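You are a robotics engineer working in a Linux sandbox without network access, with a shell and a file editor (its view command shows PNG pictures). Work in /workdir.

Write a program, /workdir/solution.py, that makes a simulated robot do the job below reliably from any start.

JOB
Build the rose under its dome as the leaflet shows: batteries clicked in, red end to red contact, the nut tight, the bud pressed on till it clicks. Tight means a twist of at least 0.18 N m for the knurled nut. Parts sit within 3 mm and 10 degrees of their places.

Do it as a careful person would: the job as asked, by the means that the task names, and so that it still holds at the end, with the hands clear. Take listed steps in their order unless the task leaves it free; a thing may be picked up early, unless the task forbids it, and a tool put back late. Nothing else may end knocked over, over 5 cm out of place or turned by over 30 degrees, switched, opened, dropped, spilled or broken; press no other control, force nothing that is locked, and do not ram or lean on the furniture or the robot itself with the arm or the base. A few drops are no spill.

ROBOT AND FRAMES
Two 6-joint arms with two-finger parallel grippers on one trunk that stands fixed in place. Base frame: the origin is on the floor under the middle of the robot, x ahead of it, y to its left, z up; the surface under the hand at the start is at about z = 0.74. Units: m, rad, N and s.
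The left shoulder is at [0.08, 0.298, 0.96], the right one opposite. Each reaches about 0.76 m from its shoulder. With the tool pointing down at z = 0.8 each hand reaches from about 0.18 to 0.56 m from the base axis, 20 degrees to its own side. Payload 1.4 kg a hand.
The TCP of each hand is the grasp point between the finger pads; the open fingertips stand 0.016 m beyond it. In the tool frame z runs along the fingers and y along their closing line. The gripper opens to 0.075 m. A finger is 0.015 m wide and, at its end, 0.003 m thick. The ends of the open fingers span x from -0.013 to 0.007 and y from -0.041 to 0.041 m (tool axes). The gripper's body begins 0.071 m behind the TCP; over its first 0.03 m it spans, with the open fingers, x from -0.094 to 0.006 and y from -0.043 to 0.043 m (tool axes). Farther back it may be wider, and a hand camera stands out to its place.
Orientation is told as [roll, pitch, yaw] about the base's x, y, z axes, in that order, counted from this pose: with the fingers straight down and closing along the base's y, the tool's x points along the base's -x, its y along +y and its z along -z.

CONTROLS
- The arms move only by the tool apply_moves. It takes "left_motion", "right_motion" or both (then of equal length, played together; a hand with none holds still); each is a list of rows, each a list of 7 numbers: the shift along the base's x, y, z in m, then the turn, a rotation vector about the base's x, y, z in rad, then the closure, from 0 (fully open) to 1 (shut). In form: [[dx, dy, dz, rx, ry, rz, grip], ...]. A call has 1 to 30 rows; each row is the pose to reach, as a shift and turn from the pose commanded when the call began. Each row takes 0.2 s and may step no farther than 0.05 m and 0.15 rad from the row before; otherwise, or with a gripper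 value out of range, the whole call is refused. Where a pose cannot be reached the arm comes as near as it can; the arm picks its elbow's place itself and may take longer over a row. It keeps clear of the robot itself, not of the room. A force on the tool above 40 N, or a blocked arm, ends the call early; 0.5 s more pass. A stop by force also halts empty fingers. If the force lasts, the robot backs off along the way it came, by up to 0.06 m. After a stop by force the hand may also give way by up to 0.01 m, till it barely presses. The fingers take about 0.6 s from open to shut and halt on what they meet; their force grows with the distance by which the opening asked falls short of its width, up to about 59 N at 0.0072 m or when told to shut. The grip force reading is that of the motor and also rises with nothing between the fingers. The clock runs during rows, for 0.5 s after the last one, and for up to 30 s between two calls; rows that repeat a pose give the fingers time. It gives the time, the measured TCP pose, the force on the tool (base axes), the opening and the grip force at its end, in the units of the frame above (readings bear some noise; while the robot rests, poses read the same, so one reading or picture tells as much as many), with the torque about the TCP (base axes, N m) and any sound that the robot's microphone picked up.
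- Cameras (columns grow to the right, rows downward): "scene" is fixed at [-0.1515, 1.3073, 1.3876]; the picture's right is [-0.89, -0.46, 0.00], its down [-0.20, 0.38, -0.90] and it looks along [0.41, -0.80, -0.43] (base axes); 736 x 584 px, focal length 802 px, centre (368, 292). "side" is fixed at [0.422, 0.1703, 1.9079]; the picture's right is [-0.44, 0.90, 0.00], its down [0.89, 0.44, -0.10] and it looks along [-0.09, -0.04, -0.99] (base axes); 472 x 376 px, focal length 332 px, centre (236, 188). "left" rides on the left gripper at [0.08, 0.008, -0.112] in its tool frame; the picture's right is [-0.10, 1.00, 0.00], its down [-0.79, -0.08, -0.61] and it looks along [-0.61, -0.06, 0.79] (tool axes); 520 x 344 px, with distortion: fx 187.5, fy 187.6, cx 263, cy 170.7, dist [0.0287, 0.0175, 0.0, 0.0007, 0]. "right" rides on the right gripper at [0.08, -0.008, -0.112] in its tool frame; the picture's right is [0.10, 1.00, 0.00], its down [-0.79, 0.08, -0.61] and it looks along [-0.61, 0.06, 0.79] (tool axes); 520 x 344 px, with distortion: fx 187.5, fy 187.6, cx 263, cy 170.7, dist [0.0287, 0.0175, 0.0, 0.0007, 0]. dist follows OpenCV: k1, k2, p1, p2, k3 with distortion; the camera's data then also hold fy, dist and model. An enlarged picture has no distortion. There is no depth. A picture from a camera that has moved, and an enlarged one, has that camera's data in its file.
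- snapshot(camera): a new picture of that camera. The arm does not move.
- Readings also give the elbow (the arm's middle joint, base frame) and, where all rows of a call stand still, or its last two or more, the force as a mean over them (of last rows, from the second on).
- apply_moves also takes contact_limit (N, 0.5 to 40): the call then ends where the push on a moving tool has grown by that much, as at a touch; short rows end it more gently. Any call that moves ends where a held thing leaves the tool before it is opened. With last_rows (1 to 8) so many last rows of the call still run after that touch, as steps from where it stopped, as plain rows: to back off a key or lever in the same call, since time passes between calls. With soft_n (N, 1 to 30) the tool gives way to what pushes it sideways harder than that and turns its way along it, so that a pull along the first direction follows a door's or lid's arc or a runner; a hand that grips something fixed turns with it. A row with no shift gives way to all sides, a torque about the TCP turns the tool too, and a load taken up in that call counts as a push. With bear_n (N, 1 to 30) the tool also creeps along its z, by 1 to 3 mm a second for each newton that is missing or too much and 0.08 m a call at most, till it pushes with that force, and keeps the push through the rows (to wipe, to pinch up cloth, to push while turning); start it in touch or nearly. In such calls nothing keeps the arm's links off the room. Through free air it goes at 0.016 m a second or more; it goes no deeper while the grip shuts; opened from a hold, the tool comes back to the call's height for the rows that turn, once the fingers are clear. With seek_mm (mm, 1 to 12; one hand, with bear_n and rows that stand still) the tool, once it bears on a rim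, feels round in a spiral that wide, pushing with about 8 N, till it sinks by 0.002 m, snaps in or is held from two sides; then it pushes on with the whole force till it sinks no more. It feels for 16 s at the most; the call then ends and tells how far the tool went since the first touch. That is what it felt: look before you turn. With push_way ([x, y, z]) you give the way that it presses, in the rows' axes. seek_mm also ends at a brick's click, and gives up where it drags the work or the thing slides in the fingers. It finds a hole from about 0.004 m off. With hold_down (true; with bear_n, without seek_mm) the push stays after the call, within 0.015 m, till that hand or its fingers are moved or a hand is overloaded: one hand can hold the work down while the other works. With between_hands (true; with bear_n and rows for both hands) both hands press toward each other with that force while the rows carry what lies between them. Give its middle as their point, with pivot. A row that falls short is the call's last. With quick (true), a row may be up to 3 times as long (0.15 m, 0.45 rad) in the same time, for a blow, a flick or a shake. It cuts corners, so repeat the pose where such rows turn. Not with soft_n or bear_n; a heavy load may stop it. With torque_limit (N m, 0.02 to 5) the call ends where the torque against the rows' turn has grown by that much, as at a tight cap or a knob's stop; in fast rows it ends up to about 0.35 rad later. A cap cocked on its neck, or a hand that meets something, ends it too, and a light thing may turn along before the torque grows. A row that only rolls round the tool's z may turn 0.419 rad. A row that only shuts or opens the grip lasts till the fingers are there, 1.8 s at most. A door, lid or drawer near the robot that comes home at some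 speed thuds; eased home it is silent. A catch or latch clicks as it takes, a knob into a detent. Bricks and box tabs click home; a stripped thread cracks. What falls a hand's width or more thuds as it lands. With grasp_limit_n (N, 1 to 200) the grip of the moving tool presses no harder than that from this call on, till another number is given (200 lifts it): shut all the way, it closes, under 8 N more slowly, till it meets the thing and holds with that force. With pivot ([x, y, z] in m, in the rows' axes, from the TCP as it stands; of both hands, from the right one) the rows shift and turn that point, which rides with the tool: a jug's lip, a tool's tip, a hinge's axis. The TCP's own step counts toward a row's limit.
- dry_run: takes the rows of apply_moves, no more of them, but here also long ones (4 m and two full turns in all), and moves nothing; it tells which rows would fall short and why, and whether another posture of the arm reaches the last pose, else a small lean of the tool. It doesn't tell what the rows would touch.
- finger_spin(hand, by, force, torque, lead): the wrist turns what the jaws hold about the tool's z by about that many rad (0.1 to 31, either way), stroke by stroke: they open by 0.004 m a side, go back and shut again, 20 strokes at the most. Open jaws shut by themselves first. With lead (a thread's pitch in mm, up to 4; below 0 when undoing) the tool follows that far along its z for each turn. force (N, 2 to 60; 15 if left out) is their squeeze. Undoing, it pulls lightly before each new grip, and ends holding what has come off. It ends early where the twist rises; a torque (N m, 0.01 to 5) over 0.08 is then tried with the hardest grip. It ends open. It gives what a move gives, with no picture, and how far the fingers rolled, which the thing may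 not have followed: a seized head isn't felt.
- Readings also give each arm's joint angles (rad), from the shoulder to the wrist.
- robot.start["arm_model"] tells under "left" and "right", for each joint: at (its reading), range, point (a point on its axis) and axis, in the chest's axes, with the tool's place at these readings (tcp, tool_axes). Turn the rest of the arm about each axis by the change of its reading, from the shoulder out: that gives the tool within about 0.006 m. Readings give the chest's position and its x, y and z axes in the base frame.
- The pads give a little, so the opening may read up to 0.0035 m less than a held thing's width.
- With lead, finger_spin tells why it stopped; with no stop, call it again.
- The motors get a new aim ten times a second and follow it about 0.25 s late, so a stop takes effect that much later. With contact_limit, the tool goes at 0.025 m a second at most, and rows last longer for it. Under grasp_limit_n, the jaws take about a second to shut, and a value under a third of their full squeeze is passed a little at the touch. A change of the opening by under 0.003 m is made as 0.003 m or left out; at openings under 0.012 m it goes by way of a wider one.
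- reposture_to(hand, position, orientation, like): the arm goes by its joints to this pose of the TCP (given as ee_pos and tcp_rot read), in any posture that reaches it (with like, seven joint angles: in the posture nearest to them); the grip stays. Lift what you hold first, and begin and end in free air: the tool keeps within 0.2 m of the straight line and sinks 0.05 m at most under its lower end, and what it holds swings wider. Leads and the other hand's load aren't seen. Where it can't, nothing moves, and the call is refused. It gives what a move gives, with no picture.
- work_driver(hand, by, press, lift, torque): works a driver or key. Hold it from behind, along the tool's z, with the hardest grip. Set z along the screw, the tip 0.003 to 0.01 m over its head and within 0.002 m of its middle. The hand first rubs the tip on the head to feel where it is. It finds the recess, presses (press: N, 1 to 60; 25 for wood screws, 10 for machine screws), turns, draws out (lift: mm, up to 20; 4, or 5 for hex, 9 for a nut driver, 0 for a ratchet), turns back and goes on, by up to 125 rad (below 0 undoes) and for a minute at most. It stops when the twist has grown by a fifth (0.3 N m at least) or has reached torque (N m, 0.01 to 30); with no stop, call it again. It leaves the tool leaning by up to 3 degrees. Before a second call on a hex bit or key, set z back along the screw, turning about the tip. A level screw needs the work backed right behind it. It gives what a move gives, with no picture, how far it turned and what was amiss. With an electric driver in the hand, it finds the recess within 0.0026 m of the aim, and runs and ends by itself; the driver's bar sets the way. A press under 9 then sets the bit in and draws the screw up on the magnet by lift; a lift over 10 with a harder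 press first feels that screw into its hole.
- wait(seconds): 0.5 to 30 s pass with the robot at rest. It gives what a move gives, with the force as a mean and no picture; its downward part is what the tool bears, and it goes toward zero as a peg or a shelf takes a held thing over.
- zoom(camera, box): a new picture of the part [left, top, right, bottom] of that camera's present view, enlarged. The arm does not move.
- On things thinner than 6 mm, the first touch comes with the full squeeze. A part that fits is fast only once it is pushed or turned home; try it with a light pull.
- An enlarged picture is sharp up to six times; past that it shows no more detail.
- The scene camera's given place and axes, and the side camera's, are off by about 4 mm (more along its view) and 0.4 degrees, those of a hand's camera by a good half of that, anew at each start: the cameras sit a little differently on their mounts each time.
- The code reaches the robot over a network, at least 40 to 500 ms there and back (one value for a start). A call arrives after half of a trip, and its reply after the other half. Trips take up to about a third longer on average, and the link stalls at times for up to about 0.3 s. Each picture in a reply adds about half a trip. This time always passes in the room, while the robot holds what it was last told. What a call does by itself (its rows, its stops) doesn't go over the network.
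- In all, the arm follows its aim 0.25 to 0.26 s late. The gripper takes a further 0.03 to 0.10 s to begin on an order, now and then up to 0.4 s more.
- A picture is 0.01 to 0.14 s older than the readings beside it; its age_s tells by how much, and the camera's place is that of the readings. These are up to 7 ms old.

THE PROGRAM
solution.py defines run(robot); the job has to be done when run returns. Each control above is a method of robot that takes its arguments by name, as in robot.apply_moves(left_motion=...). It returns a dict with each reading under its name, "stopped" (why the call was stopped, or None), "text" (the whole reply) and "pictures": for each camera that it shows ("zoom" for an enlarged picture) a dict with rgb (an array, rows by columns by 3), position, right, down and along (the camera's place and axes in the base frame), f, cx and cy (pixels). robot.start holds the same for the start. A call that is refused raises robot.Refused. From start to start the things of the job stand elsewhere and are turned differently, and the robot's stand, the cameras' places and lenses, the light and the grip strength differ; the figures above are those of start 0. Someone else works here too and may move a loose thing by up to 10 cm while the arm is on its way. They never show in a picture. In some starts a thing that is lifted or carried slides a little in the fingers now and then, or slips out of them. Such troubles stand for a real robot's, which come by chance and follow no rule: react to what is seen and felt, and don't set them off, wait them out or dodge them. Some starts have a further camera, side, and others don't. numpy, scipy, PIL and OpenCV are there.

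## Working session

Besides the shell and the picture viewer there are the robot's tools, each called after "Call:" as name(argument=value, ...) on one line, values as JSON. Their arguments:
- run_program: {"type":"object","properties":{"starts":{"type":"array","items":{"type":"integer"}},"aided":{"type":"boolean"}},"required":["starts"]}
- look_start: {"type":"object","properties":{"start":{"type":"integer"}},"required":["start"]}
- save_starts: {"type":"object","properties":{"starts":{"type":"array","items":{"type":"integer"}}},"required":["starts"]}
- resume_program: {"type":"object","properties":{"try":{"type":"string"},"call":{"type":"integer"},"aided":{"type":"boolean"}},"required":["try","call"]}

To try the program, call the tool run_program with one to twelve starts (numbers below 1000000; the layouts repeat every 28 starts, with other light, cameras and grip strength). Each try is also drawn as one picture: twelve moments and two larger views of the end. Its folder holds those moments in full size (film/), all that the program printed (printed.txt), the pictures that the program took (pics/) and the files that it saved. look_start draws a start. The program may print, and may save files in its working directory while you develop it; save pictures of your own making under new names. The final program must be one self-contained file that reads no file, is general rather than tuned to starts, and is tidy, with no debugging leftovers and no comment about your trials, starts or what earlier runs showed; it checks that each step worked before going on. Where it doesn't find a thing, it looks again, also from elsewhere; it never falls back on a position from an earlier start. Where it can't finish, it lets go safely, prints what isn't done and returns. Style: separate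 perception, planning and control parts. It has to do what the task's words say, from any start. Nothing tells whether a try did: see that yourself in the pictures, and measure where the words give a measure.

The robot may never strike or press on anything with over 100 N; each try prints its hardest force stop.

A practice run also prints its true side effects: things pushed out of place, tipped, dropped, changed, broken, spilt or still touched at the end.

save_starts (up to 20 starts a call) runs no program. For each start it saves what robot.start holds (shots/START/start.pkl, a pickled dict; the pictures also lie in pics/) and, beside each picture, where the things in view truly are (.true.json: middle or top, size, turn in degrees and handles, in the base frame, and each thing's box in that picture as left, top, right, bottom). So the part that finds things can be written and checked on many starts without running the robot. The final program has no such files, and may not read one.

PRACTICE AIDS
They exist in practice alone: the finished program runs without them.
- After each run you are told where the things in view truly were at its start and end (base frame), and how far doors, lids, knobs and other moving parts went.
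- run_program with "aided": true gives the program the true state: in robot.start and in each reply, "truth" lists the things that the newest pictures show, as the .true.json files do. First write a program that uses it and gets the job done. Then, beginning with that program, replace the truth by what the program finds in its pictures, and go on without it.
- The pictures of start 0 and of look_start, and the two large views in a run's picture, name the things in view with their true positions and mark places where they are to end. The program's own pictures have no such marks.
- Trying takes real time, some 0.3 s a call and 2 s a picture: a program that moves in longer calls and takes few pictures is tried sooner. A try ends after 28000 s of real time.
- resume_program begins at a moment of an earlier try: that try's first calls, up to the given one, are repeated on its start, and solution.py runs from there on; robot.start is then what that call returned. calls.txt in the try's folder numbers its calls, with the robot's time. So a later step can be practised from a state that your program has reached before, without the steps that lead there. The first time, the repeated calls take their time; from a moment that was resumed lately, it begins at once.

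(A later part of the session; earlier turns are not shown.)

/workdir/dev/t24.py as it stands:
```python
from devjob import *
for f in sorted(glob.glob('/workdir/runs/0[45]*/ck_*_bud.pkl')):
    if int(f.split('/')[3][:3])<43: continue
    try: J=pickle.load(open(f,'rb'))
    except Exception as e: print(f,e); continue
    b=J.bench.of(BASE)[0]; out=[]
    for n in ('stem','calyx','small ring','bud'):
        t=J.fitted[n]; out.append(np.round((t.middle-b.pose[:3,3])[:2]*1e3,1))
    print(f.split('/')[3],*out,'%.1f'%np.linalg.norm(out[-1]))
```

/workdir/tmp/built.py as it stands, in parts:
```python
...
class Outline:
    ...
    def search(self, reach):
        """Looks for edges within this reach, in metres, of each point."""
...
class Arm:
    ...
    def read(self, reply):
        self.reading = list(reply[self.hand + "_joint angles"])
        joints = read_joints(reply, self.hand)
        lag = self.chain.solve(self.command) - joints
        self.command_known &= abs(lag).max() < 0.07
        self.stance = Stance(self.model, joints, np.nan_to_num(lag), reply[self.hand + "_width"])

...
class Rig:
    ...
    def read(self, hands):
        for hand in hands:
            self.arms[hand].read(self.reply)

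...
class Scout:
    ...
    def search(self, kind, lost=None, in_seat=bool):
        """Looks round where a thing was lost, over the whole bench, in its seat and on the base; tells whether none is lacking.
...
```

```bash
cd /workdir; head -30 runs/053_start185/printed.txt; grep -n "=====" runs/053_start185/notes.txt; grep -H -A3 "lean" runs/053_start*/notes.txt | grep -E "lean|plumb" | cut -c1-150
```

```text
front battery: left hand out of reach, approached as far as the arm can: row 5 (row 5: the arm would meet the robot's body; short by 0.005 m and 0.0 rad)
front battery: left hand out of reach, approached as far as the arm can: row 5 (row 5: the arm would meet the robot's body; short by 0.004 m and 0.0 rad)
front battery: stopped in row 5 (right hand): the held thing left the tool; the commanded pose is now the measured one
front battery: the battery is not where it was
bud: it is not in its seat
bud: the fingers missed the bud
bud: something is in the way of the right hand
bud: stopped in row 3 (right hand): the held thing left the tool; the commanded pose is now the measured one
bud: the bud is not where it was
bud: can't multiply sequence by non-int of type 'numpy.bool'
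Traceback (most recent call last):
  File "/workdir/src/job.py", line 285, in run
    self.take_stock(step)
    ~~~~~~~~~~~~~~~^^^^^^
  File "/workdir/src/job.py", line 64, in take_stock
    self.scout.search(thing.kind, thing, lambda: self.fell_home(step, thing))
    ~~~~~~~~~~~~~~~~~^^^^^^^^^^^^^^^^^^^^^^^^^^^^^^^^^^^^^^^^^^^^^^^^^^^^^^^^
  File "/workdir/src/scout.py", line 123, in search
    if self.bench.lacks(kind) and not in_seat():
                                      ~~~~~~~^^
  File "/workdir/src/job.py", line 64, in <lambda>
    self.scout.search(thing.kind, thing, lambda: self.fell_home(step, thing))
                                                 ~~~~~~~~~~~~~~^^^^^^^^^^^^^
  File "/workdir/src/job.py", line 55, in fell_home
    self.bench.things += [thing] * seen
                         ~~~~~~~~^~~~~~
TypeError: can't multiply sequence by non-int of type 'numpy.bool'

bud: the bud is not to be found
bud: the bud is not to be found
13:[127] ===== back battery t=125
61:[226] ===== front battery t=293
75:[252] ===== cover t=324
138:[362] ===== nut t=506
168:[433] ===== stem t=609
188:[472] ===== front leaf t=687
208:[513] ===== left leaf t=745
229:[562] ===== right leaf t=823
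245:[587] ===== calyx t=856
266:[638] ===== back petal t=929
284:[676] ===== left petal t=982
303:[715] ===== right petal t=1034
326:[769] ===== front petal t=1135
340:[793] ===== large ring t=1167
353:[815] ===== small ring t=1193
runs/053_start182/notes.txt:[718] lean [0.4 1.1 0. ]
runs/053_start182/notes.txt:[718] lean [0.4 1.1 0. ]
runs/053_start183/notes.txt:[720] lean [0.3 0.4 0. ]
runs/053_start183/notes.txt:[720] lean [0.3 0.4 0. ]
runs/053_start184/notes.txt:[849] lean [0.9 0.1 0. ]
runs/053_start184/notes.txt:[849] lean [0.9 0.1 0. ]
runs/053_start185/notes.txt:[853] lean [0.7 1.1 0. ]
runs/053_start186/notes.txt:[762] lean [0.1 0.7 0. ]
runs/053_start186/notes.txt:[762] lean [0.1 0.7 0. ]
runs/053_start188/notes.txt:[688] lean [ 3.1 -0.9 0. ]
runs/053_start188/notes.txt:[702] lean [ 2.8 -1. 0. ]
runs/053_start189/notes.txt:[757] lean [0.5 0.5 0. ]
runs/053_start189/notes.txt:[757] lean [0.5 0.5 0. ]
runs/053_start190/notes.txt:[699] lean [0.9 0.4 0. ]
runs/053_start190/notes.txt:[699] lean [0.9 0.4 0. ]
```

```bash
cd /workdir; awk '/===== small ring/{f=1} f' runs/053_start185/notes.txt | head -90 | cut -c1-190
```

```text
[815] ===== small ring t=1193
[816] PLAN bud left 2.4 19.5 w 17.0 None
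[819] before pick bud 0.85 d[-0.3 1.1 0.0 2deg] le/sc
[820] at grasp [0.2 1.1 0.5] elbow 1.98
[821] shut 14.8 51.1
[824] hold bud 0.76 d[-0.2 0.2 -0.5 1deg] le/sc
[824] seat 1.2 72.7 0.0
[829] aim bud 0.83 d[1.9 0.0 0.2 0deg] stem 0.00 d[0.6 -0.4 0.3 1deg] all 0.69 le/sc/ri
[829] hover [ 2.6 1.7 24.7]
[833] aim bud 0.78 d[0.7 -3.1 3.6 31deg] stem 0.00 d[0.6 -0.4 0.2 1deg] all 0.60 le/sc/ri
[833] hover [ 1.5 0.2 24.2]
[835] lowered [0. 0. 0.] [0.9 0.1 8.3] [ 1.4 -0.7 1.4] 5.0
[840] raw [-0.3 -1. 2. ]
[840] CHECK bud 0.75 d[-0.3 -1.0 0.6 0deg] stem 0.00 d[-1.2 1.1 -0.2 1deg] [-0.3 -1. 0. ] 0 le/si/ri
[840] poke right 2.1 16.0
[844] before press bud 0.67 d[-0.7 -1.0 -0.8 1deg] ri/sc
[846] on top [-1.1 -0.2 -2.2 0deg]
[847] shut 14.8 [-0.9 -0.2 -2.8 0deg]
[849] snap 16 [ 450.1 -111.6 915.6] True 57.5
[853] raw [-2.1 -2. 0.1]
[853] CHECK bud 0.65 d[-2.1 -2.0 0.1 3deg] stem 0.00 d[-0.2 0.6 -0.0 2deg] [-2.1 -2. 0.1] 3 ri/sc
[853] lean [0.7 1.1 0. ]
[855] regain right [1.4 0.9 1.5 0deg] True
[857] before press bud 0.70 d[-0.6 -1.1 -0.0 1deg] ri/sc
[859] on top [-0.2 -0.3 0.1 0deg]
[860] shut 14.8 [-0.1 -0.3 -0.0 0deg]
[860] plumb [-0.2 -0.4 -0.0 0deg] [0.2 0.4 0.0 0deg]
[864] raw [-2.6 -3.6 -0. ]
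[864] CHECK bud 0.69 d[0.2 -0.5 -0.1 1deg] stem 0.00 d[0.9 0.8 -0.0 1deg] [-2.6 -3.6 -0. ] 2 ri/sc
[878] raw [-1.9 -3.6 -0.3]
[878] CHECK bud 0.72 d[0.8 -0.5 -0.4 1deg] stem 0.00 d[-0.3 -0.5 -0.3 1deg] [-1.9 -3.6 -0.3] 2 le/le/ri/ri/sc/si
[878] TROUBLE it is not in its seat
[879] PLAN bud right 1.3 24.8 w 17.0 None
[882] before pick bud 0.65 d[-0.2 0.4 0.6 5deg] ri/si
[884] at grasp [-1.4 0.1 0.4] elbow 1.32
[885] shut 0.0 39.9
[887] TROUBLE the fingers missed the bud
[888] PLAN bud right 1.9 44.1 w 17.0 None
[891] before pick bud 0.74 d[3.5 0.2 -1.3 4deg] ri/si
[893] at grasp [2.2 1.5 4.3] elbow 2.03
[895] at grasp [1.7 3.3 5.1] elbow 2.04
[897] at grasp [-2.9 -2.4 -5.7] elbow 2.06
[899] TROUBLE something is in the way of the right hand
[900] regain right [-0.0 0.1 0.0 0deg] True
[901] PLAN bud right 12.4 16.9 w 17.0 None
[904] before pick bud 0.77 d[-0.4 0.3 0.8 1deg] ri/sc
[905] at grasp [-0.9 0.4 1.4] elbow 1.33
[906] shut 14.0 50.9
[907] TROUBLE stopped in row 3 (right hand): the held thing left the tool; the commanded pose is now the measured one
[908] regain left [0.0 -0.1 -0.1 0deg] True
[910] regain right [0.1 0.2 0.2 0deg] True
[910] TROUBLE the bud is not where it was
[928] refit base 0.56
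[928] [ 0.5995 -0.2155] [('bud', 0.21)]
[928] [ 0.5795 -0.1995] [('bud', 0.08), ('bud', 0.08), ('bud', 0.07), ('bud', 0.05), ('bud', 0.05)]
[928] [ 0.5995 -0.1955] [('bud', 0.11)]
[1012] refit tray 0.4
[1012] refit near board 0.71
[1012] refit far board 0.77
[1012] refit cradle 0.73
[1012] refit dome 0.67
[1012] refit base 0.73
[1012] [0.724 0.116] [('bud', 0.02), ('bud', 0.02), ('bud', 0.01), ('bud', 0.01), ('bud', -0.01)]
[1012] [0.876 0.552] [('bud', 0.23), ('bud', 0.22), ('bud', 0.16), ('bud', 0.14), ('bud', 0.14)]
[1012] [0.844 0.516] [('bud', 0.23), ('bud', 0.17)]
[1012] [0.856 0.536] [('bud', 0.22), ('bud', 0.21), ('bud', 0.2), ('bud', 0.16), ('bud', 0.06)]
[1012] [0.836 0.496] [('bud', 0.28), ('bud', 0.25), ('bud', 0.24), ('bud', 0.22), ('bud', 0.13)]
[1012] [0.82 0.476] [('bud', 0.18), ('bud', 0.16), ('bud', 0.16), ('bud', 0.15), ('bud', 0.15)]
[1012] [0.52 0.532] [('bud', 0.4), ('bud', 0.38), ('bud', 0.1)]
[1012] [0.812 0.456] [('bud', 0.18), ('bud', 0.17), ('bud', 0.16), ('bud', 0.16), ('bud', 0.14)]
[1012] [0.444 0.524] [('bud', 0.32), ('bud', 0.32), ('bud', 0.3), ('bud', 0.26), ('bud', 0.26)]
[1012] [0.804 0.436] [('bud', 0.18), ('bud', 0.17), ('bud', 0.17), ('bud', 0.16), ('bud', 0.16)]
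[1012] [0.46 0.784] [('bud', 0.17), ('bud', 0.15), ('bud', 0.15), ('bud', 0.12), ('bud', 0.11)]
[1012] [0.784 0.416] [('bud', 0.14), ('bud', 0.13), ('bud', 0.08), ('bud', 0.07), ('bud', 0.04)]
[1012] [0.444 0.548] [('bud', 0.24), ('bud', 0.22), ('bud', 0.21), ('bud', 0.2), ('bud', 0.18)]
[1012] [0.772 0.396] [('bud', -0.0), ('bud', -0.0), ('bud', -0.02), ('bud', -0.02), ('bud', -0.07)]
[1012] [0.752 0.148] [('bud', 0.08), ('bud', 0.06), ('bud', 0.04), ('bud', 0.04), ('bud', 0.04)]
[1028] raw [-1. -2.1 -0.3]
[1028] CHECK bud 0.76 d[1.3 1.7 0.5 1deg] stem 0.00 d[1.3 -0.8 -0.1 3deg] [-1. -2.1 -0.3] 1 le/le/le/ri/ri/ri/sc/si
[1028] TROUBLE can't multiply sequence by non-int of type 'numpy.bool'
[1113] refit tray 0.39
[1113] refit near board 0.71
[1113] refit far board 0.77
[1113] refit cradle 0.7
[1113] refit dome 0.64
[1113] refit base 0.66
[1113] [0.724 0.116] [('bud', 0.03), ('bud', 0.02), ('bud', -0.0), ('bud', -0.0), ('bud', -0.02)]
[1113] [0.876 0.552] [('bud', 0.22), ('bud', 0.18), ('bud', 0.15), ('bud', 0.15), ('bud', 0.14)]
[1113] [0.844 0.516] [('bud', 0.23), ('bud', 0.19)]
[1113] [0.856 0.536] [('bud', 0.22), ('bud', 0.22), ('bud', 0.22), ('bud', 0.2), ('bud', 0.16)]
```

```bash
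cd /workdir; awk '/===== small ring/{f=1} f' runs/053_start188/notes.txt | head -50 | cut -c1-190; ls runs/053_start188 | grep -v ck_; cd dev; OMP_NUM_THREADS=1 timeout 200 python3 t24.py | tail -48
```

```text
[637] ===== small ring t=975
[638] PLAN bud left 0.7 18.8 w 34.6 makeshift None
[641] before pick bud 0.83 d[-0.4 -0.1 0.1 1deg] le/sc
[642] at grasp [ 1.3 0.6 -0.5] elbow 0.65
[643] shut 33.1 60.2
[646] hold bud 0.77 d[0.9 0.4 -2.6 5deg] le/sc
[646] stage [358. 14.1 748.6]
[650] PLAN bud right 2.3 31.0 w 17.0 None
[654] before pick bud 0.86 d[-1.0 0.0 -0.7 2deg] ri/sc
[655] at grasp [-0.4 0.2 1.3] elbow 1.35
[656] shut 15.0 60.0
[659] hold bud 0.80 d[-3.8 0.9 3.3 22deg] ri/sc
[659] seat 1.1 58.0 0.0
[664] aim bud 0.80 d[0.1 0.1 -0.0 3deg] stem 0.00 d[0.7 0.5 0.0 1deg] all 0.69 ri/sc/si
[664] hover [-3.8 0.8 26.6]
[668] aim bud 0.78 d[-0.0 -0.0 0.1 0deg] stem 0.00 d[0.1 -0.0 -0.0 0deg] all 0.68 ri/sc/si
[668] hover [-1.6 0.2 24. ]
[670] lowered [0. 0. 0.] [-0.4 -0.8 8.2] [0. 0.6 1. ] 5.0
[675] raw [-0.9 0.4 1.4]
[675] CHECK bud 0.90 d[-0.9 0.4 0.4 0deg] stem 0.00 d[0.4 0.7 0.0 1deg] [-0.9 0.4 0. ] 0 ri/si/sc
[675] poke left 2.1 16.0
[679] before press bud 0.83 d[0.2 -0.1 -0.2 1deg] le/sc
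[681] on top [0.2 -0.0 0.5 0deg]
[682] shut 14.3 [-0.6 0.2 0.2 0deg]
[684] snap 16 [474.7 87.3 916.7] True 59.3
[688] raw [-0.4 0.1 0. ]
[688] CHECK bud 0.83 d[-0.4 0.1 0.0 0deg] stem 0.00 d[0.5 0.3 0.0 1deg] [-0.4 0.1 0. ] 0 le/sc
[688] lean [ 3.1 -0.9 0. ]
[690] regain left [0.5 -0.1 0.4 0deg] True
[692] before press bud 0.82 d[-0.0 0.1 0.1 0deg] le/sc
[694] on top [0.7 0.7 1.8 0deg]
[695] shut 14.3 [0.3 -0.1 1.4 0deg]
[698] plumb [-3.1 0.6 -0.0 0deg] [0.6 -0.6 0.6 1deg]
[702] raw [-0.9 0.3 -0. ]
[702] CHECK bud 0.83 d[-0.5 0.1 -0.1 1deg] stem 0.00 d[0.1 0.1 -0.2 0deg] [-0.9 0.3 -0. ] 1 le/sc
[702] lean [ 2.8 -1. 0. ]
[705] before press bud 0.82 d[-0.0 0.0 0.1 0deg] le/sc
[710] on top [-0.5 -0.2 -0.9 0deg]
[711] shut 14.5 [-0.4 -0.1 -0.9 0deg]
[714] plumb [-2.2 1.2 0.0 0deg] [0.7 0.3 -0.2 1deg]
[718] raw [-0.5 0.1 -0.1]
[718] CHECK bud 0.82 d[0.4 -0.3 -0.1 0deg] stem 0.00 d[-0.2 -0.3 -0.0 0deg] [-0.5 0.1 -0.1] 1 le/sc
[718] ===== bud t=1121
[719] PLAN dome right 0.5 50.8 w 23.6 None
[722] before pick dome 0.80 d[0.3 -0.5 -1.6 0deg] ri/si
[723] at grasp [-0.6 -0.6 -0.6] elbow 1.54
[724] shut 22.8 59.2
[727] hold dome 0.75 d[1.8 -0.4 0.3 0deg] ri/sc
[727] seat 0.3 51.1 0.0
[733] aim dome 0.65 d[-0.3 -0.3 -1.4 0deg] base 0.78 d[1.9 -2.0 0.1 2deg] all 0.81 sc/le/si
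calls.txt
film
film.png
looks
notes.txt
pics
printed.txt
replies.pkl
solution.py
043_start119 [0.8 0.8] [1.2 1.3] [1.3 1.9] [1.3 1.7] 2.1
043_start298 [ 4.4 -5.5] [ 6.1 -6.7] [ 6.5 -9. ] [ 6.7 -9.2] 11.4
043_start300 [ 0.8 -0.4] [ 1.  -0.5] [ 1.1 -0.1] [ 1.6 -0.3] 1.6
043_start301 [0.7 0.6] [ 1. -0.] [1.  0.4] [1.3 0.1] 1.3
043_start302 [-0.4 -0.5] [-0.3 -0.6] [-0.5 -1.3] [-0.1 -0.4] 0.4
043_start70 [-0.2  0.5] [-0.5  0.3] [-0.4  1.3] [-0.2  1.1] 1.1
043_start71 [1.2 0.2] [1.9 0.2] [2.5 0.2] [2.4 0.5] 2.5
043_start72 [0.6 0.7] [1.  1.2] [1.  1.4] [1.1 1.3] 1.7
044_start74 [0.2 1. ] [0.  1.4] [0. 1.] [0.2 1.9] 1.9
044_start76 [ 0.  -0.4] [ 0.2 -0.5] [-0.   0.5] [0.1 0.4] 0.4
044_start79 [-0.4  0.1] [-0.3 -0.2] [-0.7 -0.1] [-0.6  0. ] 0.6
044_start80 [0.1 0.7] [0.  0.9] [-0.1  1.5] [0.7 1.1] 1.3
044_start81 [0.4 0.5] [0.6 0.6] [1.  0.7] [1.3 0.8] 1.5
044_start82 [ 0.  -0.1] [-0.1  0.7] [-0.6  0.2] [0.3 0.3] 0.4
044_start83 [ 0.3 -0.3] [ 0.4 -0.5] [ 1.  -0.7] [ 0.7 -0.5] 0.9
044_start84 [ 0.8 -0.1] [ 0.9 -0.2] [0.8 0.2] [ 0.7 -0.3] 0.8
045_start86 [ 1.  -0.3] [ 1.6 -0.4] [ 1.2 -0.4] [1.9 0. ] 1.9
045_start88 [1.  0.2] [1.5 0.4] [ 1.2 -0. ] [1.7 0.2] 1.7
045_start93 [0.8 0.3] [1.2 0.9] [1.2 1.1] [1.  0.9] 1.3
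045_start94 [0.4 0.2] [0.3 0.1] [0.4 0.3] [0.7 0.2] 0.7
045_start96 [ 1.7 -0. ] [2.4 0. ] [ 2.8 -0.4] [ 2.7 -0.5] 2.7
045_start98 [-0.6  1.2] [-0.6  1.3] [-1.5  1.9] [-1.2  2.5] 2.8
052_start168 [ 0.7 -0.1] [ 1.1 -0.1] [ 0.9 -0.4] [ 0.6 -0.7] 0.9
052_start169 [1.7 0.4] [2.2 0.1] [3.  0.4] [3.7 0.9] 3.8
052_start170 [-0.   0.3] [0.  0.8] [-0.4  0.5] [-0.5  0.6] 0.8
052_start173 [ 0.6 -0.4] [ 0.4 -0.3] [ 0.5 -0.8] [ 0.6 -1. ] 1.2
052_start176 [ 1.4 -0.7] [ 2.  -0.6] [ 2.2 -0.8] [ 2.7 -0.3] 2.7
052_start177 [0.5 0.3] [0.6 0.6] [0.7 0.7] [0.9 1.2] 1.5
052_start180 [1.1 0. ] [ 2.  -0.1] [ 2.4 -0.3] [ 2.7 -0.4] 2.7
053_start182 [0.  0.7] [0.  0.8] [-0.1  1. ] [0.4 1.1] 1.2
053_start183 [0.4 0.3] [0.4 0.4] [0.2 0.6] [0.4 0.7] 0.8
053_start184 [0.5 0. ] [0.7 0.2] [1.1 0. ] [1.  0.1] 1.0
053_start186 [-0.2  0.4] [-0.1  0.6] [-0.   0.7] [0.2 0.8] 0.8
053_start188 [ 1.3 -0.4] [ 1.8 -0.6] [ 2.1 -0.4] [ 2.3 -0.7] 2.4
053_start189 [-0.   0.5] [0.1 0.8] [-0.1  1.2] [0.7 0.7] 1.0
053_start190 [ 0.7 -0. ] [ 0.9 -0.2] [0.7 0.5] [1.1 0.5] 1.2
```

```bash
cd /workdir; cat src/sight.py; grep -n "\] \* \|) \* (" src/*.py | grep -v "np\.\|MM\|UP" | head -20
```

```text
import copy
import itertools
import numpy as np
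from geometry import *
from kinematics import *
from shapes import *
from robotshape import *
from fitting import *
from spotting import *
from bench import *
from control import *
from cameras import *

# ----------------------------------------------------------------------------
# Close looks: parts, what they go into and the hands, all fitted to the same pictures.
# ----------------------------------------------------------------------------
WIDE = (5 * MM, 2.5 * MM, 1.3 * MM, 0.8 * MM)
CERTAIN, LIKELY, POSSIBLE = 0.68, 0.52, 0.42
STANDING = spread([2 * MM, 2 * MM, 0.3 * MM], [3e-3, 3e-3, 2 * DEG])
ADRIFT = spread([8 * MM, 8 * MM, 0.3 * MM], [3e-3, 3e-3, 2 * DEG])
SLIDES = 12 * MM * np.array([0 * UP, X_AXIS, -X_AXIS, Y_AXIS, -Y_AXIS])
SEATED = spread([0.25 * MM, 0.25 * MM, 0.4 * MM], [1.2 * DEG, 1.2 * DEG, 2.5 * DEG])


def loose(kind, shift=4 * MM, angle=8 * DEG):
    return free_link(kind, np.eye(4), shift, angle).covariance


def built_doubts(thing):
    """The doubts about a built-in part and all that carries it."""
    return {thing: STANDING} if thing.holder is None else {**built_doubts(thing.holder), thing: SEATED}


def neighbour_doubts(bench, holder, spot):
    """The doubts about what carries a part, and about the other parts that it carries near this spot."""
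    return {**built_doubts(holder), **{thing: SEATED for thing in bench.things
                                       if thing.holder is holder and np.linalg.norm(thing.middle - spot) < 0.035}}


def marks_on(thing, below=np.inf):
    """A few points spread over a thing, up to this height over its lowest."""
    points = apply(thing.pose, thing.kind.mesh.scatter(4 * MM)[0])
    points = points[points[:, 2] < points[:, 2].min() + below]
    return points[::len(points) // 30 + 1]


def swung(thing):
    """Poses in the hand to which a part may have swung between the fingertips."""
    tips = pose((FINGERTIP - 4 * MM) * UP)
    return [tips @ at(pitch=angle) @ inverse(tips) @ thing.local for angle in ((4, -4, 9, -9) if thing.kind is DOME else (12, -12))]


def box(centre, radius):
    return centre + radius * np.vstack([np.eye(3), -np.eye(3)])


def hole_spin(view, base):
    """The angle by which the dark, square hole in the base's post shows turned against the base's pose; 0 if it is unclear."""
    across = np.arange(-6, 6.1, 0.25)
    cells = np.ravel(across[:, None] + 1j * across)
    points = apply(base.pose, np.column_stack([cells.real, cells.imag, np.full(len(cells), POST_TOP)]) * MM)
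    light = view.sample(view.project(points)[None])[0].sum(1)
    hole, face = np.median(light[abs(cells) < 2]), np.median(light[abs(abs(cells) - 5.5) < 0.5])
    dark = cells[(light < (hole + face) / 2) & (abs(cells) < 5.8)]
    if hole > 0.75 * face or not 0.75 < len(dark) * 0.25 ** 2 / 6.5 ** 2 < 1.3:
        return 0.0
    corners = (dark - dark.mean()) ** 4
    note("hole %.2f %.2f %.2f" % (hole / face, len(dark) / 16 / 42.25, abs(corners.sum()) / abs(corners).sum()))  # dev
    return np.angle(-corners.sum()) / 4 * (abs(corners.sum()) > 0.25 * abs(corners).sum())


class Look:
    """The outcome of a fit; nothing changes until it is adopted."""

    def __init__(self, fit, links, tools):
        self.fit, self.links, self.tools = fit, links, tools

    def agreement(self, *things):
        shares, counts = np.transpose([self.fit.agreement(self.links[thing]) for thing in things])
        return shares @ counts / max(counts.sum(), 25)

    def misplaced(self, thing):
        """Whether the things that were fitted beside this one should show, but do not."""
        others = [other for other in self.links if other is not thing]
        return sum(self.fit.agreement(self.links[other])[1] for other in others) > 60 and self.agreement(*others) < 0.35

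    def adopt(self):
        for thing, link in self.links.items():
            thing.local = link.pose
        return self

    def ground(self, thing):
        """Raises a loose thing out of the table, and the hands with it, as an arm far out is unsure of its height."""
        rise = grounded(thing.kind, self.links[thing].pose) @ inverse(self.links[thing].pose)
        for link in (self.links[thing], *self.tools.values()):
            link.pose = rise @ link.pose
        return self

    def correction(self, arm):
        """What turns a pose among the things into the pose that this arm has to be sent to."""
        stance = next(stance for stance in self.tools if stance.model is arm.model)
        return stance.tool @ inverse(self.tools[stance].pose)


class Sight:
    def __init__(self, rig, cameras, bench):
        self.rig, self.cameras, self.bench = rig, cameras, bench

    def eye(self, camera):
        return self.cameras.lens(camera).pose[:3, 3]

    def worth(self, lens, marks, eyes, stances):
        """How much a camera adds to the views of these marks that were had from these other places."""
        middle = marks.mean(0)
        way = lens.pose[:3, 3] - middle
        clear = lens.inside(lens.project(marks), 8) & (way @ lens.pose[:3, 2] < 0)
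        if not clear.any():
            return 0.0
        others = [thing.shape for thing in self.bench.things if np.linalg.norm(thing.middle - middle) > 0.03]
        clear &= ~meets(lens, marks, others + robot_shapes(stances), 5 * MM)[0]
        crossing = min((np.linalg.norm(np.cross(unit(way), unit(eye - middle))) for eye in eyes), default=1)
        return min(1, lens.focal * SHARPEST_ZOOM * MM / np.linalg.norm(way) / 2.5) * clear.mean() * crossing

    def witnesses(self, main, marks):
        """The other cameras with their worth, the best first."""
        worths = {camera: self.worth(self.cameras.lens(camera), marks, [self.eye(main)], self.rig.stances())
                  for camera in self.cameras.lenses if camera != main}
        return sorted(worths.items(), key=lambda entry: -entry[1])

    def worth_from(self, hand, joints, marks, eyes):
        """The worth that this hand's camera would have at another posture."""
        model = self.rig.arms[hand].model
        stances = {**self.rig.stances(), hand: Stance(model, joints - model.values[model.ZERO], np.zeros(6), 0.02)}
        lens = copy.copy(self.cameras.lens(hand))
        lens.links = [Link(model.forward(joints) @ model.camera_in_tool)]
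        return self.worth(lens, marks, eyes, stances)

    def pictures(self, main, marks, points, more=1):
        """Enlarged pictures that hold these points, from the main camera and those that add most on the marks."""
        cameras = [main] + [camera for camera, worth in self.witnesses(main, marks)[:more] if worth > 0.12]
        views = [self.cameras.enlarge(camera, points) for camera in cameras]
        return [view for view in views if view]

    def examine(self, views, doubts, reaches=WIDE, guesses=None):
        """Fits these things, each within its doubt of where it is on its holder, or of a guess at that."""
        tools = self.cameras.calibration.place(views)
        links = {thing: Link((guesses or {}).get(thing, thing.local), doubt) for thing, doubt in doubts.items()}

        def chain(holder, view):
            if holder is None:
                return []
            if not isinstance(holder, Thing):
                return [tools[view.stances[holder.hand]]]
            return chain(holder.holder, view) + [links.get(holder) or Link(holder.local)]

        middle = np.mean([thing.middle for thing in doubts], 0)
        sightings = [(view, thing.kind.mesh, chain(thing, view)) for view in views for thing in doubts]
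        sightings += [(view, fingers_shape(stance.width), [tools[stance]]) for view in views for stance in view.stances.values()
                      if np.linalg.norm(stance.tool[:3, 3] - middle) < 0.25]
        scenery = {view: self.bench.scenery(middle, *doubts) + robot_shapes(view.stances, False) for view in views}
        return Look(Fit(sightings, scenery.get).solve(reaches), links, tools)

    def anchor(self, views, doubts):
        """As examine; if the base, with what is built on it, has slid, it is followed."""
        look, base = self.examine(views, doubts), next((thing for thing in doubts if thing.kind is BASE), None)
        built = [thing for thing in doubts if thing is base or thing.holder in doubts]
        if base and look.agreement(*built) < LIKELY:
            for shift in SLIDES:
                wide = self.examine(views, {**doubts, base: ADRIFT}, (12 * MM, 8 * MM, *WIDE), {base: shifted(base.local, shift)})
                note("slid?", shift, "%.2f %.2f" % (look.agreement(*built), wide.agreement(*built)), wide.links[base].pose[:3, 3] - base.local[:3, 3])  # dev
                if wide.agreement(*built) > max(LIKELY, look.agreement(*built) + 0.15):
                    base.local = wide.links[base].pose
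                    return self.examine(views, doubts)
        return look

    def locate(self, views, thing, doubts, guesses=()):
        """As anchor; if the thing is not surely where it is expected, these guesses and the poses near it are tried."""

        def trials():
            yield from guesses
            if thing.kind in (CALYX, LARGE_RING, SMALL_RING):
                yield from (thing.local @ at(yaw=quarter * 90 / thing.kind.symmetry) for quarter in (2, 1, -1))
            holder = thing.pose @ inverse(thing.local)
            for found in itertools.islice(nearby_poses(thing.kind, thing.pose, views, self.bench.scenery(thing.middle, thing)), 5):
                yield inverse(holder) @ found

        best = self.anchor(views, doubts)
        merit = best.agreement(thing) + 0.04
        for guess in trials() if merit < CERTAIN + 0.04 else ():
            look = self.examine(views, {**doubts, thing: loose(thing.kind)}, WIDE, {thing: guess})
            if look.agreement(thing) > merit:
                best, merit = look, look.agreement(thing)
                if merit > CERTAIN + 0.08:
                    break
        return best
src/armmodel.py:25:                  [0.01, 0.01, 0.01, 1.5, 1.5, 0.01], [55, 22, 16, 15, 25, 45], [15, 15, 15, 15, 15, 0.01]] * 1e-3
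src/bench.py:211:                if agreement > least_agreement(thing.kind) * (1 if thing is lost else 0.75):
src/collision.py:74:    return (balls[..., 2] - balls[..., 3] * 0.6).min(-1) - TABLE_HEIGHT
src/collision.py:113:        inward = unit((self.model.chain.foot - tool[:3, 3]) * (1, 1, 0))
src/colours.py:46:        return self.chances[(level[..., 0] * self.LEVELS + level[..., 1]) * self.LEVELS + level[..., 2]]
src/fitter.py:74:    return (bud.middle - base.middle) * (1, 1, 0)
src/fitter.py:80:    squeezed = aimed[:3, 1] * (difference(arm.pose, aimed)[:3] @ aimed[:3, 1])
src/fitting.py:33:    sides /= (sides[:, 0] * corners[:, 0]).sum(1)[:, None, None]
src/fitting.py:61:        local = ends[which, 0] * (1 - share) + ends[which, 1] * share
src/fitting.py:67:            rays[:, :2] += normals[kept] * 0.1 / view.focal
src/fitting.py:85:        spots = self.pixels[:, None] + self.normals[:, None] * (self.STEPS * self.step)[:, None]
src/geometry.py:105:    trace = (first[..., :3, :3] * second[..., :3, :3]).sum((-1, -2))
src/job.py:55:        self.bench.things += [thing] * seen
src/planner.py:130:    heights = (tools[..., 2, [0, 2]] @ corners[:, [0, 2]].T - abs(tools[..., 2, 1:2]) * (corners[:, 1] + widths[:, None, None] / 2))
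src/planner.py:399:        rests = [shifted(rest, -apply(rest, self.kind.mesh.middle) * (1, 1, 0)) for rest in self.kind.rests]
src/robotshape.py:50:        placed += [*zip([*ARM_LINKS, PALM], poses), *[(fingers_shape(stance.width), poses[-1])] * fingers]
src/shapes.py:32:                    [BRASS] * 4 + [DARK] * 2, 24, square=(4, 5))]
src/shapes.py:57:    z = 8.63 + 8.58 * u + 4 * u * (1 - u) * (3.28 + 2.06 * u)
src/shapes.py:73:    radius = 14.86 + 13.59 * t ** 0.72 + 4 * t * (1 - t) * (11.64 - 3.86 * t) + 14.28 * t ** 6
src/skills.py:184:        miss = difference(arm.pose, goal)[:3] @ goal[:3, :3] * (1, 0, 1)
```

```bash
cd /workdir; ls runs/052_start169/film; python3 -c "
from PIL import Image
im=Image.open('runs/052_start169/film.png'); print(im.size)"
```

```text
00_0s.png
01_44s.png
02_119s.png
03_178s.png
04_253s.png
05_407s.png
06_584s.png
07_660s.png
08_765s.png
09_899s.png
10_1000s.png
11_1164s.png
(1280, 1000)
```

View /workdir/runs/052_start169/film.png

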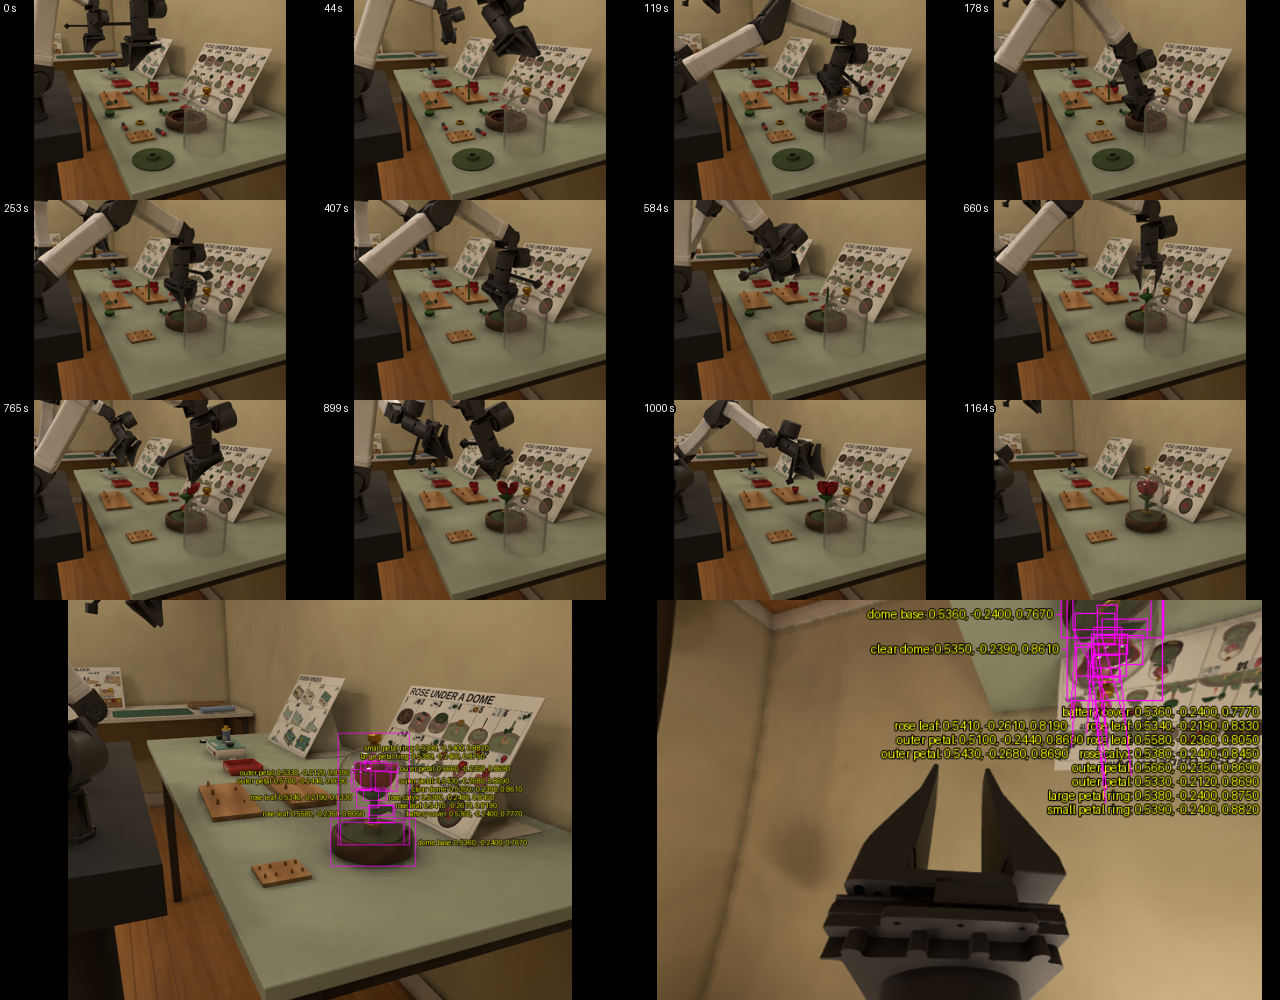

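```bash
cd /workdir; python3 - <<'EOF'
import glob,re
n=0
for f in sorted(glob.glob('runs/0[345]*/notes.txt')):
    L=open(f).read().split('\n'); clicked=None
    for i,l in enumerate(L):
        if re.search(r'\] (snap|pushed) .*True',l): clicked=i
        if '=====' in l or 'PLAN' in l:
            if clicked is not None:
                n+=1
                seg=L[clicked:i]
                if any('TROUBLE' in s for s in seg) or sum('CHECK' in s for s in seg)>1:
                    print(f); print('\n'.join('   '+s[:150] for s in seg if 'raw' not in s)[:1200])
            clicked=None
print(n)
EOF
```

```text
runs/053_start185/notes.txt
   [849] snap 16 [ 450.1 -111.6 915.6] True 57.5
   [853] CHECK bud 0.65 d[-2.1 -2.0 0.1 3deg] stem 0.00 d[-0.2 0.6 -0.0 2deg] [-2.1 -2. 0.1] 3 ri/sc
   [853] lean [0.7 1.1 0. ]
   [855] regain right [1.4 0.9 1.5 0deg] True
   [857] before press bud 0.70 d[-0.6 -1.1 -0.0 1deg] ri/sc
   [859] on top [-0.2 -0.3 0.1 0deg]
   [860] shut 14.8 [-0.1 -0.3 -0.0 0deg]
   [860] plumb [-0.2 -0.4 -0.0 0deg] [0.2 0.4 0.0 0deg]
   [864] CHECK bud 0.69 d[0.2 -0.5 -0.1 1deg] stem 0.00 d[0.9 0.8 -0.0 1deg] [-2.6 -3.6 -0. ] 2 ri/sc
   [878] CHECK bud 0.72 d[0.8 -0.5 -0.4 1deg] stem 0.00 d[-0.3 -0.5 -0.3 1deg] [-1.9 -3.6 -0.3] 2 le/le/ri/ri/sc/si
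   [878] TROUBLE it is not in its seat
runs/053_start188/notes.txt
   [684] snap 16 [474.7 87.3 916.7] True 59.3
   [688] CHECK bud 0.83 d[-0.4 0.1 0.0 0deg] stem 0.00 d[0.5 0.3 0.0 1deg] [-0.4 0.1 0. ] 0 le/sc
   [688] lean [ 3.1 -0.9 0. ]
   [690] regain left [0.5 -0.1 0.4 0deg] True
   [692] before press bud 0.82 d[-0.0 0.1 0.1 0deg] le/sc
   [694] on top [0.7 0.7 1.8 0deg]
   [695] shut 14.3 [0.3 -0.1 1.4 0deg]
   [698] plumb [-3.1 0.6 -0.0 0deg] [0.6 -0.6 0.6 1deg]
   [702] CHECK bud 0.83 d[-0.5 0.1 -0.1 1deg] stem 0.00 d[0.1 0.1 -0.2 0deg] [-0.9 0.3 -0. ] 1 le/sc
   [702] lean [ 2.8 -1. 0. ]
   [705] before press bud 0.82 d[-0.0 0.0 0.1 0deg] le/sc
   [710] on top [-0.5 -0.2 -0.9 0deg]
   [711] shut 14.5 [-0.4 -0.1 -0.9 0deg]
   [714] plumb [-2.2 1.2 0.0 0deg] [0.7 0.3 -0.2 1deg]
   [718] CHECK bud 0.82 d[0.4 -0.3 -0.1 0deg] stem 0.00 d[-0.2 -0.3 -0.0 0deg] [-0.5 0.1 -0.1] 1 le/sc
232
```

```bash
cd /workdir; cat src/scout.py; cat src/leaflet.py | sed -n 1,60p
```

```text
import numpy as np
from geometry import *
from kinematics import *
from shapes import *
from spotting import *
from bench import *
from control import *
from sight import *
from skills import *
from survey import *

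# ----------------------------------------------------------------------------
# Noticing that things have moved, and finding them again.
# ----------------------------------------------------------------------------
STRAY = 0.14


class Scout:
    def __init__(self, hands):
        self.hands, self.rig, self.bench, self.sight = hands, hands.rig, hands.bench, hands.sight
        self.cameras, self.shown = self.sight.cameras, {}

    def colour_shares(self, view, thing):
        """How surely each point on a thing shows in its own colour; nan where it is hidden."""
        mesh = thing.kind.mesh
        points, faces = mesh.scatter(max(3 * MM, mesh.radius / 20))
        solid = mesh.colours[faces] != GLASS
        points, colours = apply(thing.pose, points[solid]), mesh.colours[faces[solid]]
        clear = view.shows(points) & ~meets(view, points, [other.shape for other in self.bench.things], 3 * MM)[0]
        shares = view.palette(view.sample(view.project(points)[None])[0])[np.arange(len(points)), colours]
        return np.where(clear, shares, np.nan)

    def moved_things(self):
        """The loose things that have lost their colour in a fixed camera's picture since they last showed in it."""
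        view, moved = self.cameras.take("scene"), []
        for thing in self.bench.things:
            if thing.holder is None and thing.kind is not LEAFLET:
                shares = self.colour_shares(view, thing)
                place, before = self.shown.get(thing, (thing.middle, shares))
                if np.linalg.norm(place - thing.middle) > 4 * MM:
                    place, before = thing.middle, shares
                both = np.isfinite(shares + before)
                if before[both].sum() > max(4, 0.2 * np.nansum(before)) and shares[both].sum() < 0.55 * before[both].sum():
                    note("moved", thing.kind.name, "%.1f %.1f" % (before[both].sum(), shares[both].sum()))  # dev
                    moved.append(thing)
                self.shown[thing] = place, np.where(np.isfinite(shares), shares, before)
        return moved

    def empty_hands(self):
        return [hand for hand in HANDS if not self.hands.load(hand)]

    def views_round(self, marks, points, count):
        """Pictures of these points from so many lookouts of each empty hand, and from the fixed cameras."""
        views = []
        for hand in self.empty_hands():
            self.hands.rise(hand)
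            self.hands.park(hand)
        for hand in self.empty_hands():
            for _ in range(count):
                if self.hands.post(hand, marks, [view.pose[:3, 3] for view in views], -0.1):
                    views += filter(None, [self.cameras.enlarge(hand, points)])
            self.hands.park(hand)
        return views + list(filter(None, [self.cameras.enlarge(camera, points) for camera in self.cameras.fixed]))

    def views_of_bench(self, swing):
        """The first round of pictures again, with the arms swung aside by this angle."""
        views = []
        for hand in self.empty_hands():
            for posture in SURVEY_POSTURES + swing * np.eye(6)[0]:
                if self.hands.travel(hand, posture):
                    views += self.cameras.beyond_fingers(hand)
            self.hands.park(hand)
        return views + [view for camera in self.cameras.fixed for view in self.cameras.tiles(camera, BENCH, 2.6)]

    def take_in(self, views, low, high, lost=None):
        """Brings the bench up to date with what these views show of a stretch of it."""
        bench, bases = self.bench, self.bench.of(BASE)
        self.cameras.calibration.pin(views)
        before = list(bench.things)
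        bench.drop_unseen(views, low, high, lost)
        chart = Chart(views, low, high)
        bench.find_flat_things(chart)
        bench.find_tall_things(chart)
        bench.find_small_parts(chart)
        for thing in bench.of(BASE) + bench.of(CALYX):
            if thing not in before:
                thing.pose = spun_to_marks(thing.kind, thing.pose, best_views(views, thing.middle, thing.kind.mesh.radius, 8))
        for old in bases:
            for new in bench.of(BASE):
                old.pose = new.pose
                bench.things.remove(new)
            bench.things.append(old)
        for thing in bench.things:  # dev
            if thing not in before:  # dev
                note("found", thing.kind.name, "%.2f" % thing.agreement, thing.middle, thing.kind.unrest(thing.pose) / DEG + 1)  # dev

    def views_of_base(self):
        base = self.bench.of(BASE)[0]
        return self.views_round(marks_on(base) + 0.02 * UP, np.vstack([box(base.middle, 0.09), base.middle + 0.14 * UP]), 3)

    def search_base(self, kind):
        if self.bench.of(BASE) and kind is not DOME:
            middle, views = self.bench.of(BASE)[0].middle[:2], self.views_of_base()
            self.cameras.calibration.pin(views)
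            self.bench.find_on_base(kind, Chart(views, middle - 0.09, middle + 0.09))
            for thing in self.bench.of(kind):  # dev
                note("on base?", thing.kind.name, "%.2f" % thing.agreement, thing.middle)  # dev

    def search(self, kind, lost=None, in_seat=bool):
        """Looks round where a thing was lost, over the whole bench, in its seat and on the base; tells whether none is lacking.

        The bench goes first, since a part is easily mistaken among the rose's own.
        """
        if lost:
            spot = np.r_[lost.middle[:2], TABLE_HEIGHT + 0.01]
            marks = spot + np.stack(np.meshgrid(*[np.linspace(-0.07, 0.07, 5)] * 2, [0]), -1).reshape(-1, 3)
            reach = STRAY + (kind.mesh.radius if kind in UPRIGHT else 0)
            points = np.vstack([box(spot, reach)[[0, 1, 3, 4]], spot + 2 * kind.mesh.middle])
            self.take_in(self.views_round(marks, points, 3), spot[:2] - reach, spot[:2] + reach, lost)
        for swing in (0.0, 0.15):
            if self.bench.lacks(kind):
                self.take_in(self.views_of_bench(swing), BENCH_LOW, BENCH_HIGH)
            if self.bench.lacks(kind) and not in_seat():
                self.search_base(kind)
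        return not self.bench.lacks(kind)

    def lies_elsewhere(self, thing):
        """Whether one more loose thing of a built-in part's kind turns up, and not in that part's place."""
        self.bench.things.remove(thing)
        try:
            self.search(thing.kind, thing)
        finally:
            self.bench.things = [other for other in self.bench.things
                                 if other.kind is not thing.kind or np.linalg.norm(other.middle - thing.middle) > 4 * MM] + [thing]
        return len(self.bench.of(thing.kind)) > thing.kind.count
import numpy as np
from geometry import *
from shapes import *

# ----------------------------------------------------------------------------
# The steps of the leaflet.
# ----------------------------------------------------------------------------


class Step:
    """A part's seat in the base's frame and the kind of part that takes it. Lengths are given in millimetres.

    Heights count from the seat: at the mouth the part first meets what takes it, below inside it is surely in,
    and at each of the releases it may be let go. It finds its way in from as far aside as the play,
    and may at first stay as much higher as the leeway.
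    It comes straight down from the entry; at the sighting height, what takes it can be seen past it.
    A part that clicks is pushed home in the grip if it can be, and else let go and pressed.
    """

    def __init__(self, name, kind, seat, target, mouth, inside, play, releases=(0,)):
        self.name, self.kind, self.seat, self.target = name, kind, seat, target
        self.mouth, self.inside, self.play, self.releases = mouth * MM, inside * MM, play * MM, np.array(releases) * MM
        self.entry = max(self.mouth + 20 * MM, 50 * MM - seat[2, 3])
        self.sighting = self.mouth + (19 if kind in (SMALL_RING, BUD) else 6) * MM
        self.leeway = {NUT: 5, BATTERY: 6, BUD: 2}.get(kind, 0) * MM
        self.tolerance = (2.3 if kind is DOME else 3.5) * MM
        self.clicks = kind in (BATTERY, BUD)


STEM_TOP = 142


def on_stem(name, kind, height, yaw=0):
    mouth = STEM_TOP - height
    return Step(name, kind, at(z=height, yaw=yaw), STEM, mouth, mouth - 10, 1.4, np.linspace(0, mouth - 20, 4))


STEPS = [
    Step("front battery", BATTERY, at(0, -BATTERY_SIDE, BATTERY_HEIGHT, pitch=90), BASE, 12, 8, 1.5, (0, 6)),
    Step("back battery", BATTERY, at(0, BATTERY_SIDE, BATTERY_HEIGHT, pitch=90), BASE, 12, 8, 1.5, (0, 6)),
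    Step("cover", COVER, at(z=30), BASE, 24, 20, 1.4, (0, 8)),
    Step("nut", NUT, at(z=44.6), BASE, 9.4, 7.4, 1.2),
    Step("stem", STEM, at(z=30), BASE, 24, 20, 0.8),
    on_stem("front leaf", LEAF, 54, -90),
    on_stem("left leaf", LEAF, 68, 180),
    on_stem("right leaf", LEAF, 82),
    on_stem("calyx", CALYX, 96),
    *[Step(f"{side} petal", PETAL, at(yaw=90 * quarter) @ at(PETAL_CIRCLE, 0, 115), CALYX, 12, 8, 1.0)
      for quarter, side in enumerate(("right", "back", "left", "front"))],
    Step("large ring", LARGE_RING, at(z=115), STEM, 27, 21, 2.5, (8, 13)),
    Step("small ring", SMALL_RING, at(z=125), STEM, 17, 13, 2.5, (9, 11)),
    Step("bud", BUD, at(z=137), STEM, 5, 3, 1.5, (0, 2)),
    Step("dome", DOME, at(z=30), BASE, 6, 4, 3),
]
STEPS[-1].entry = 157 * MM
IN_ANY_ORDER = (BATTERY, PETAL)
```

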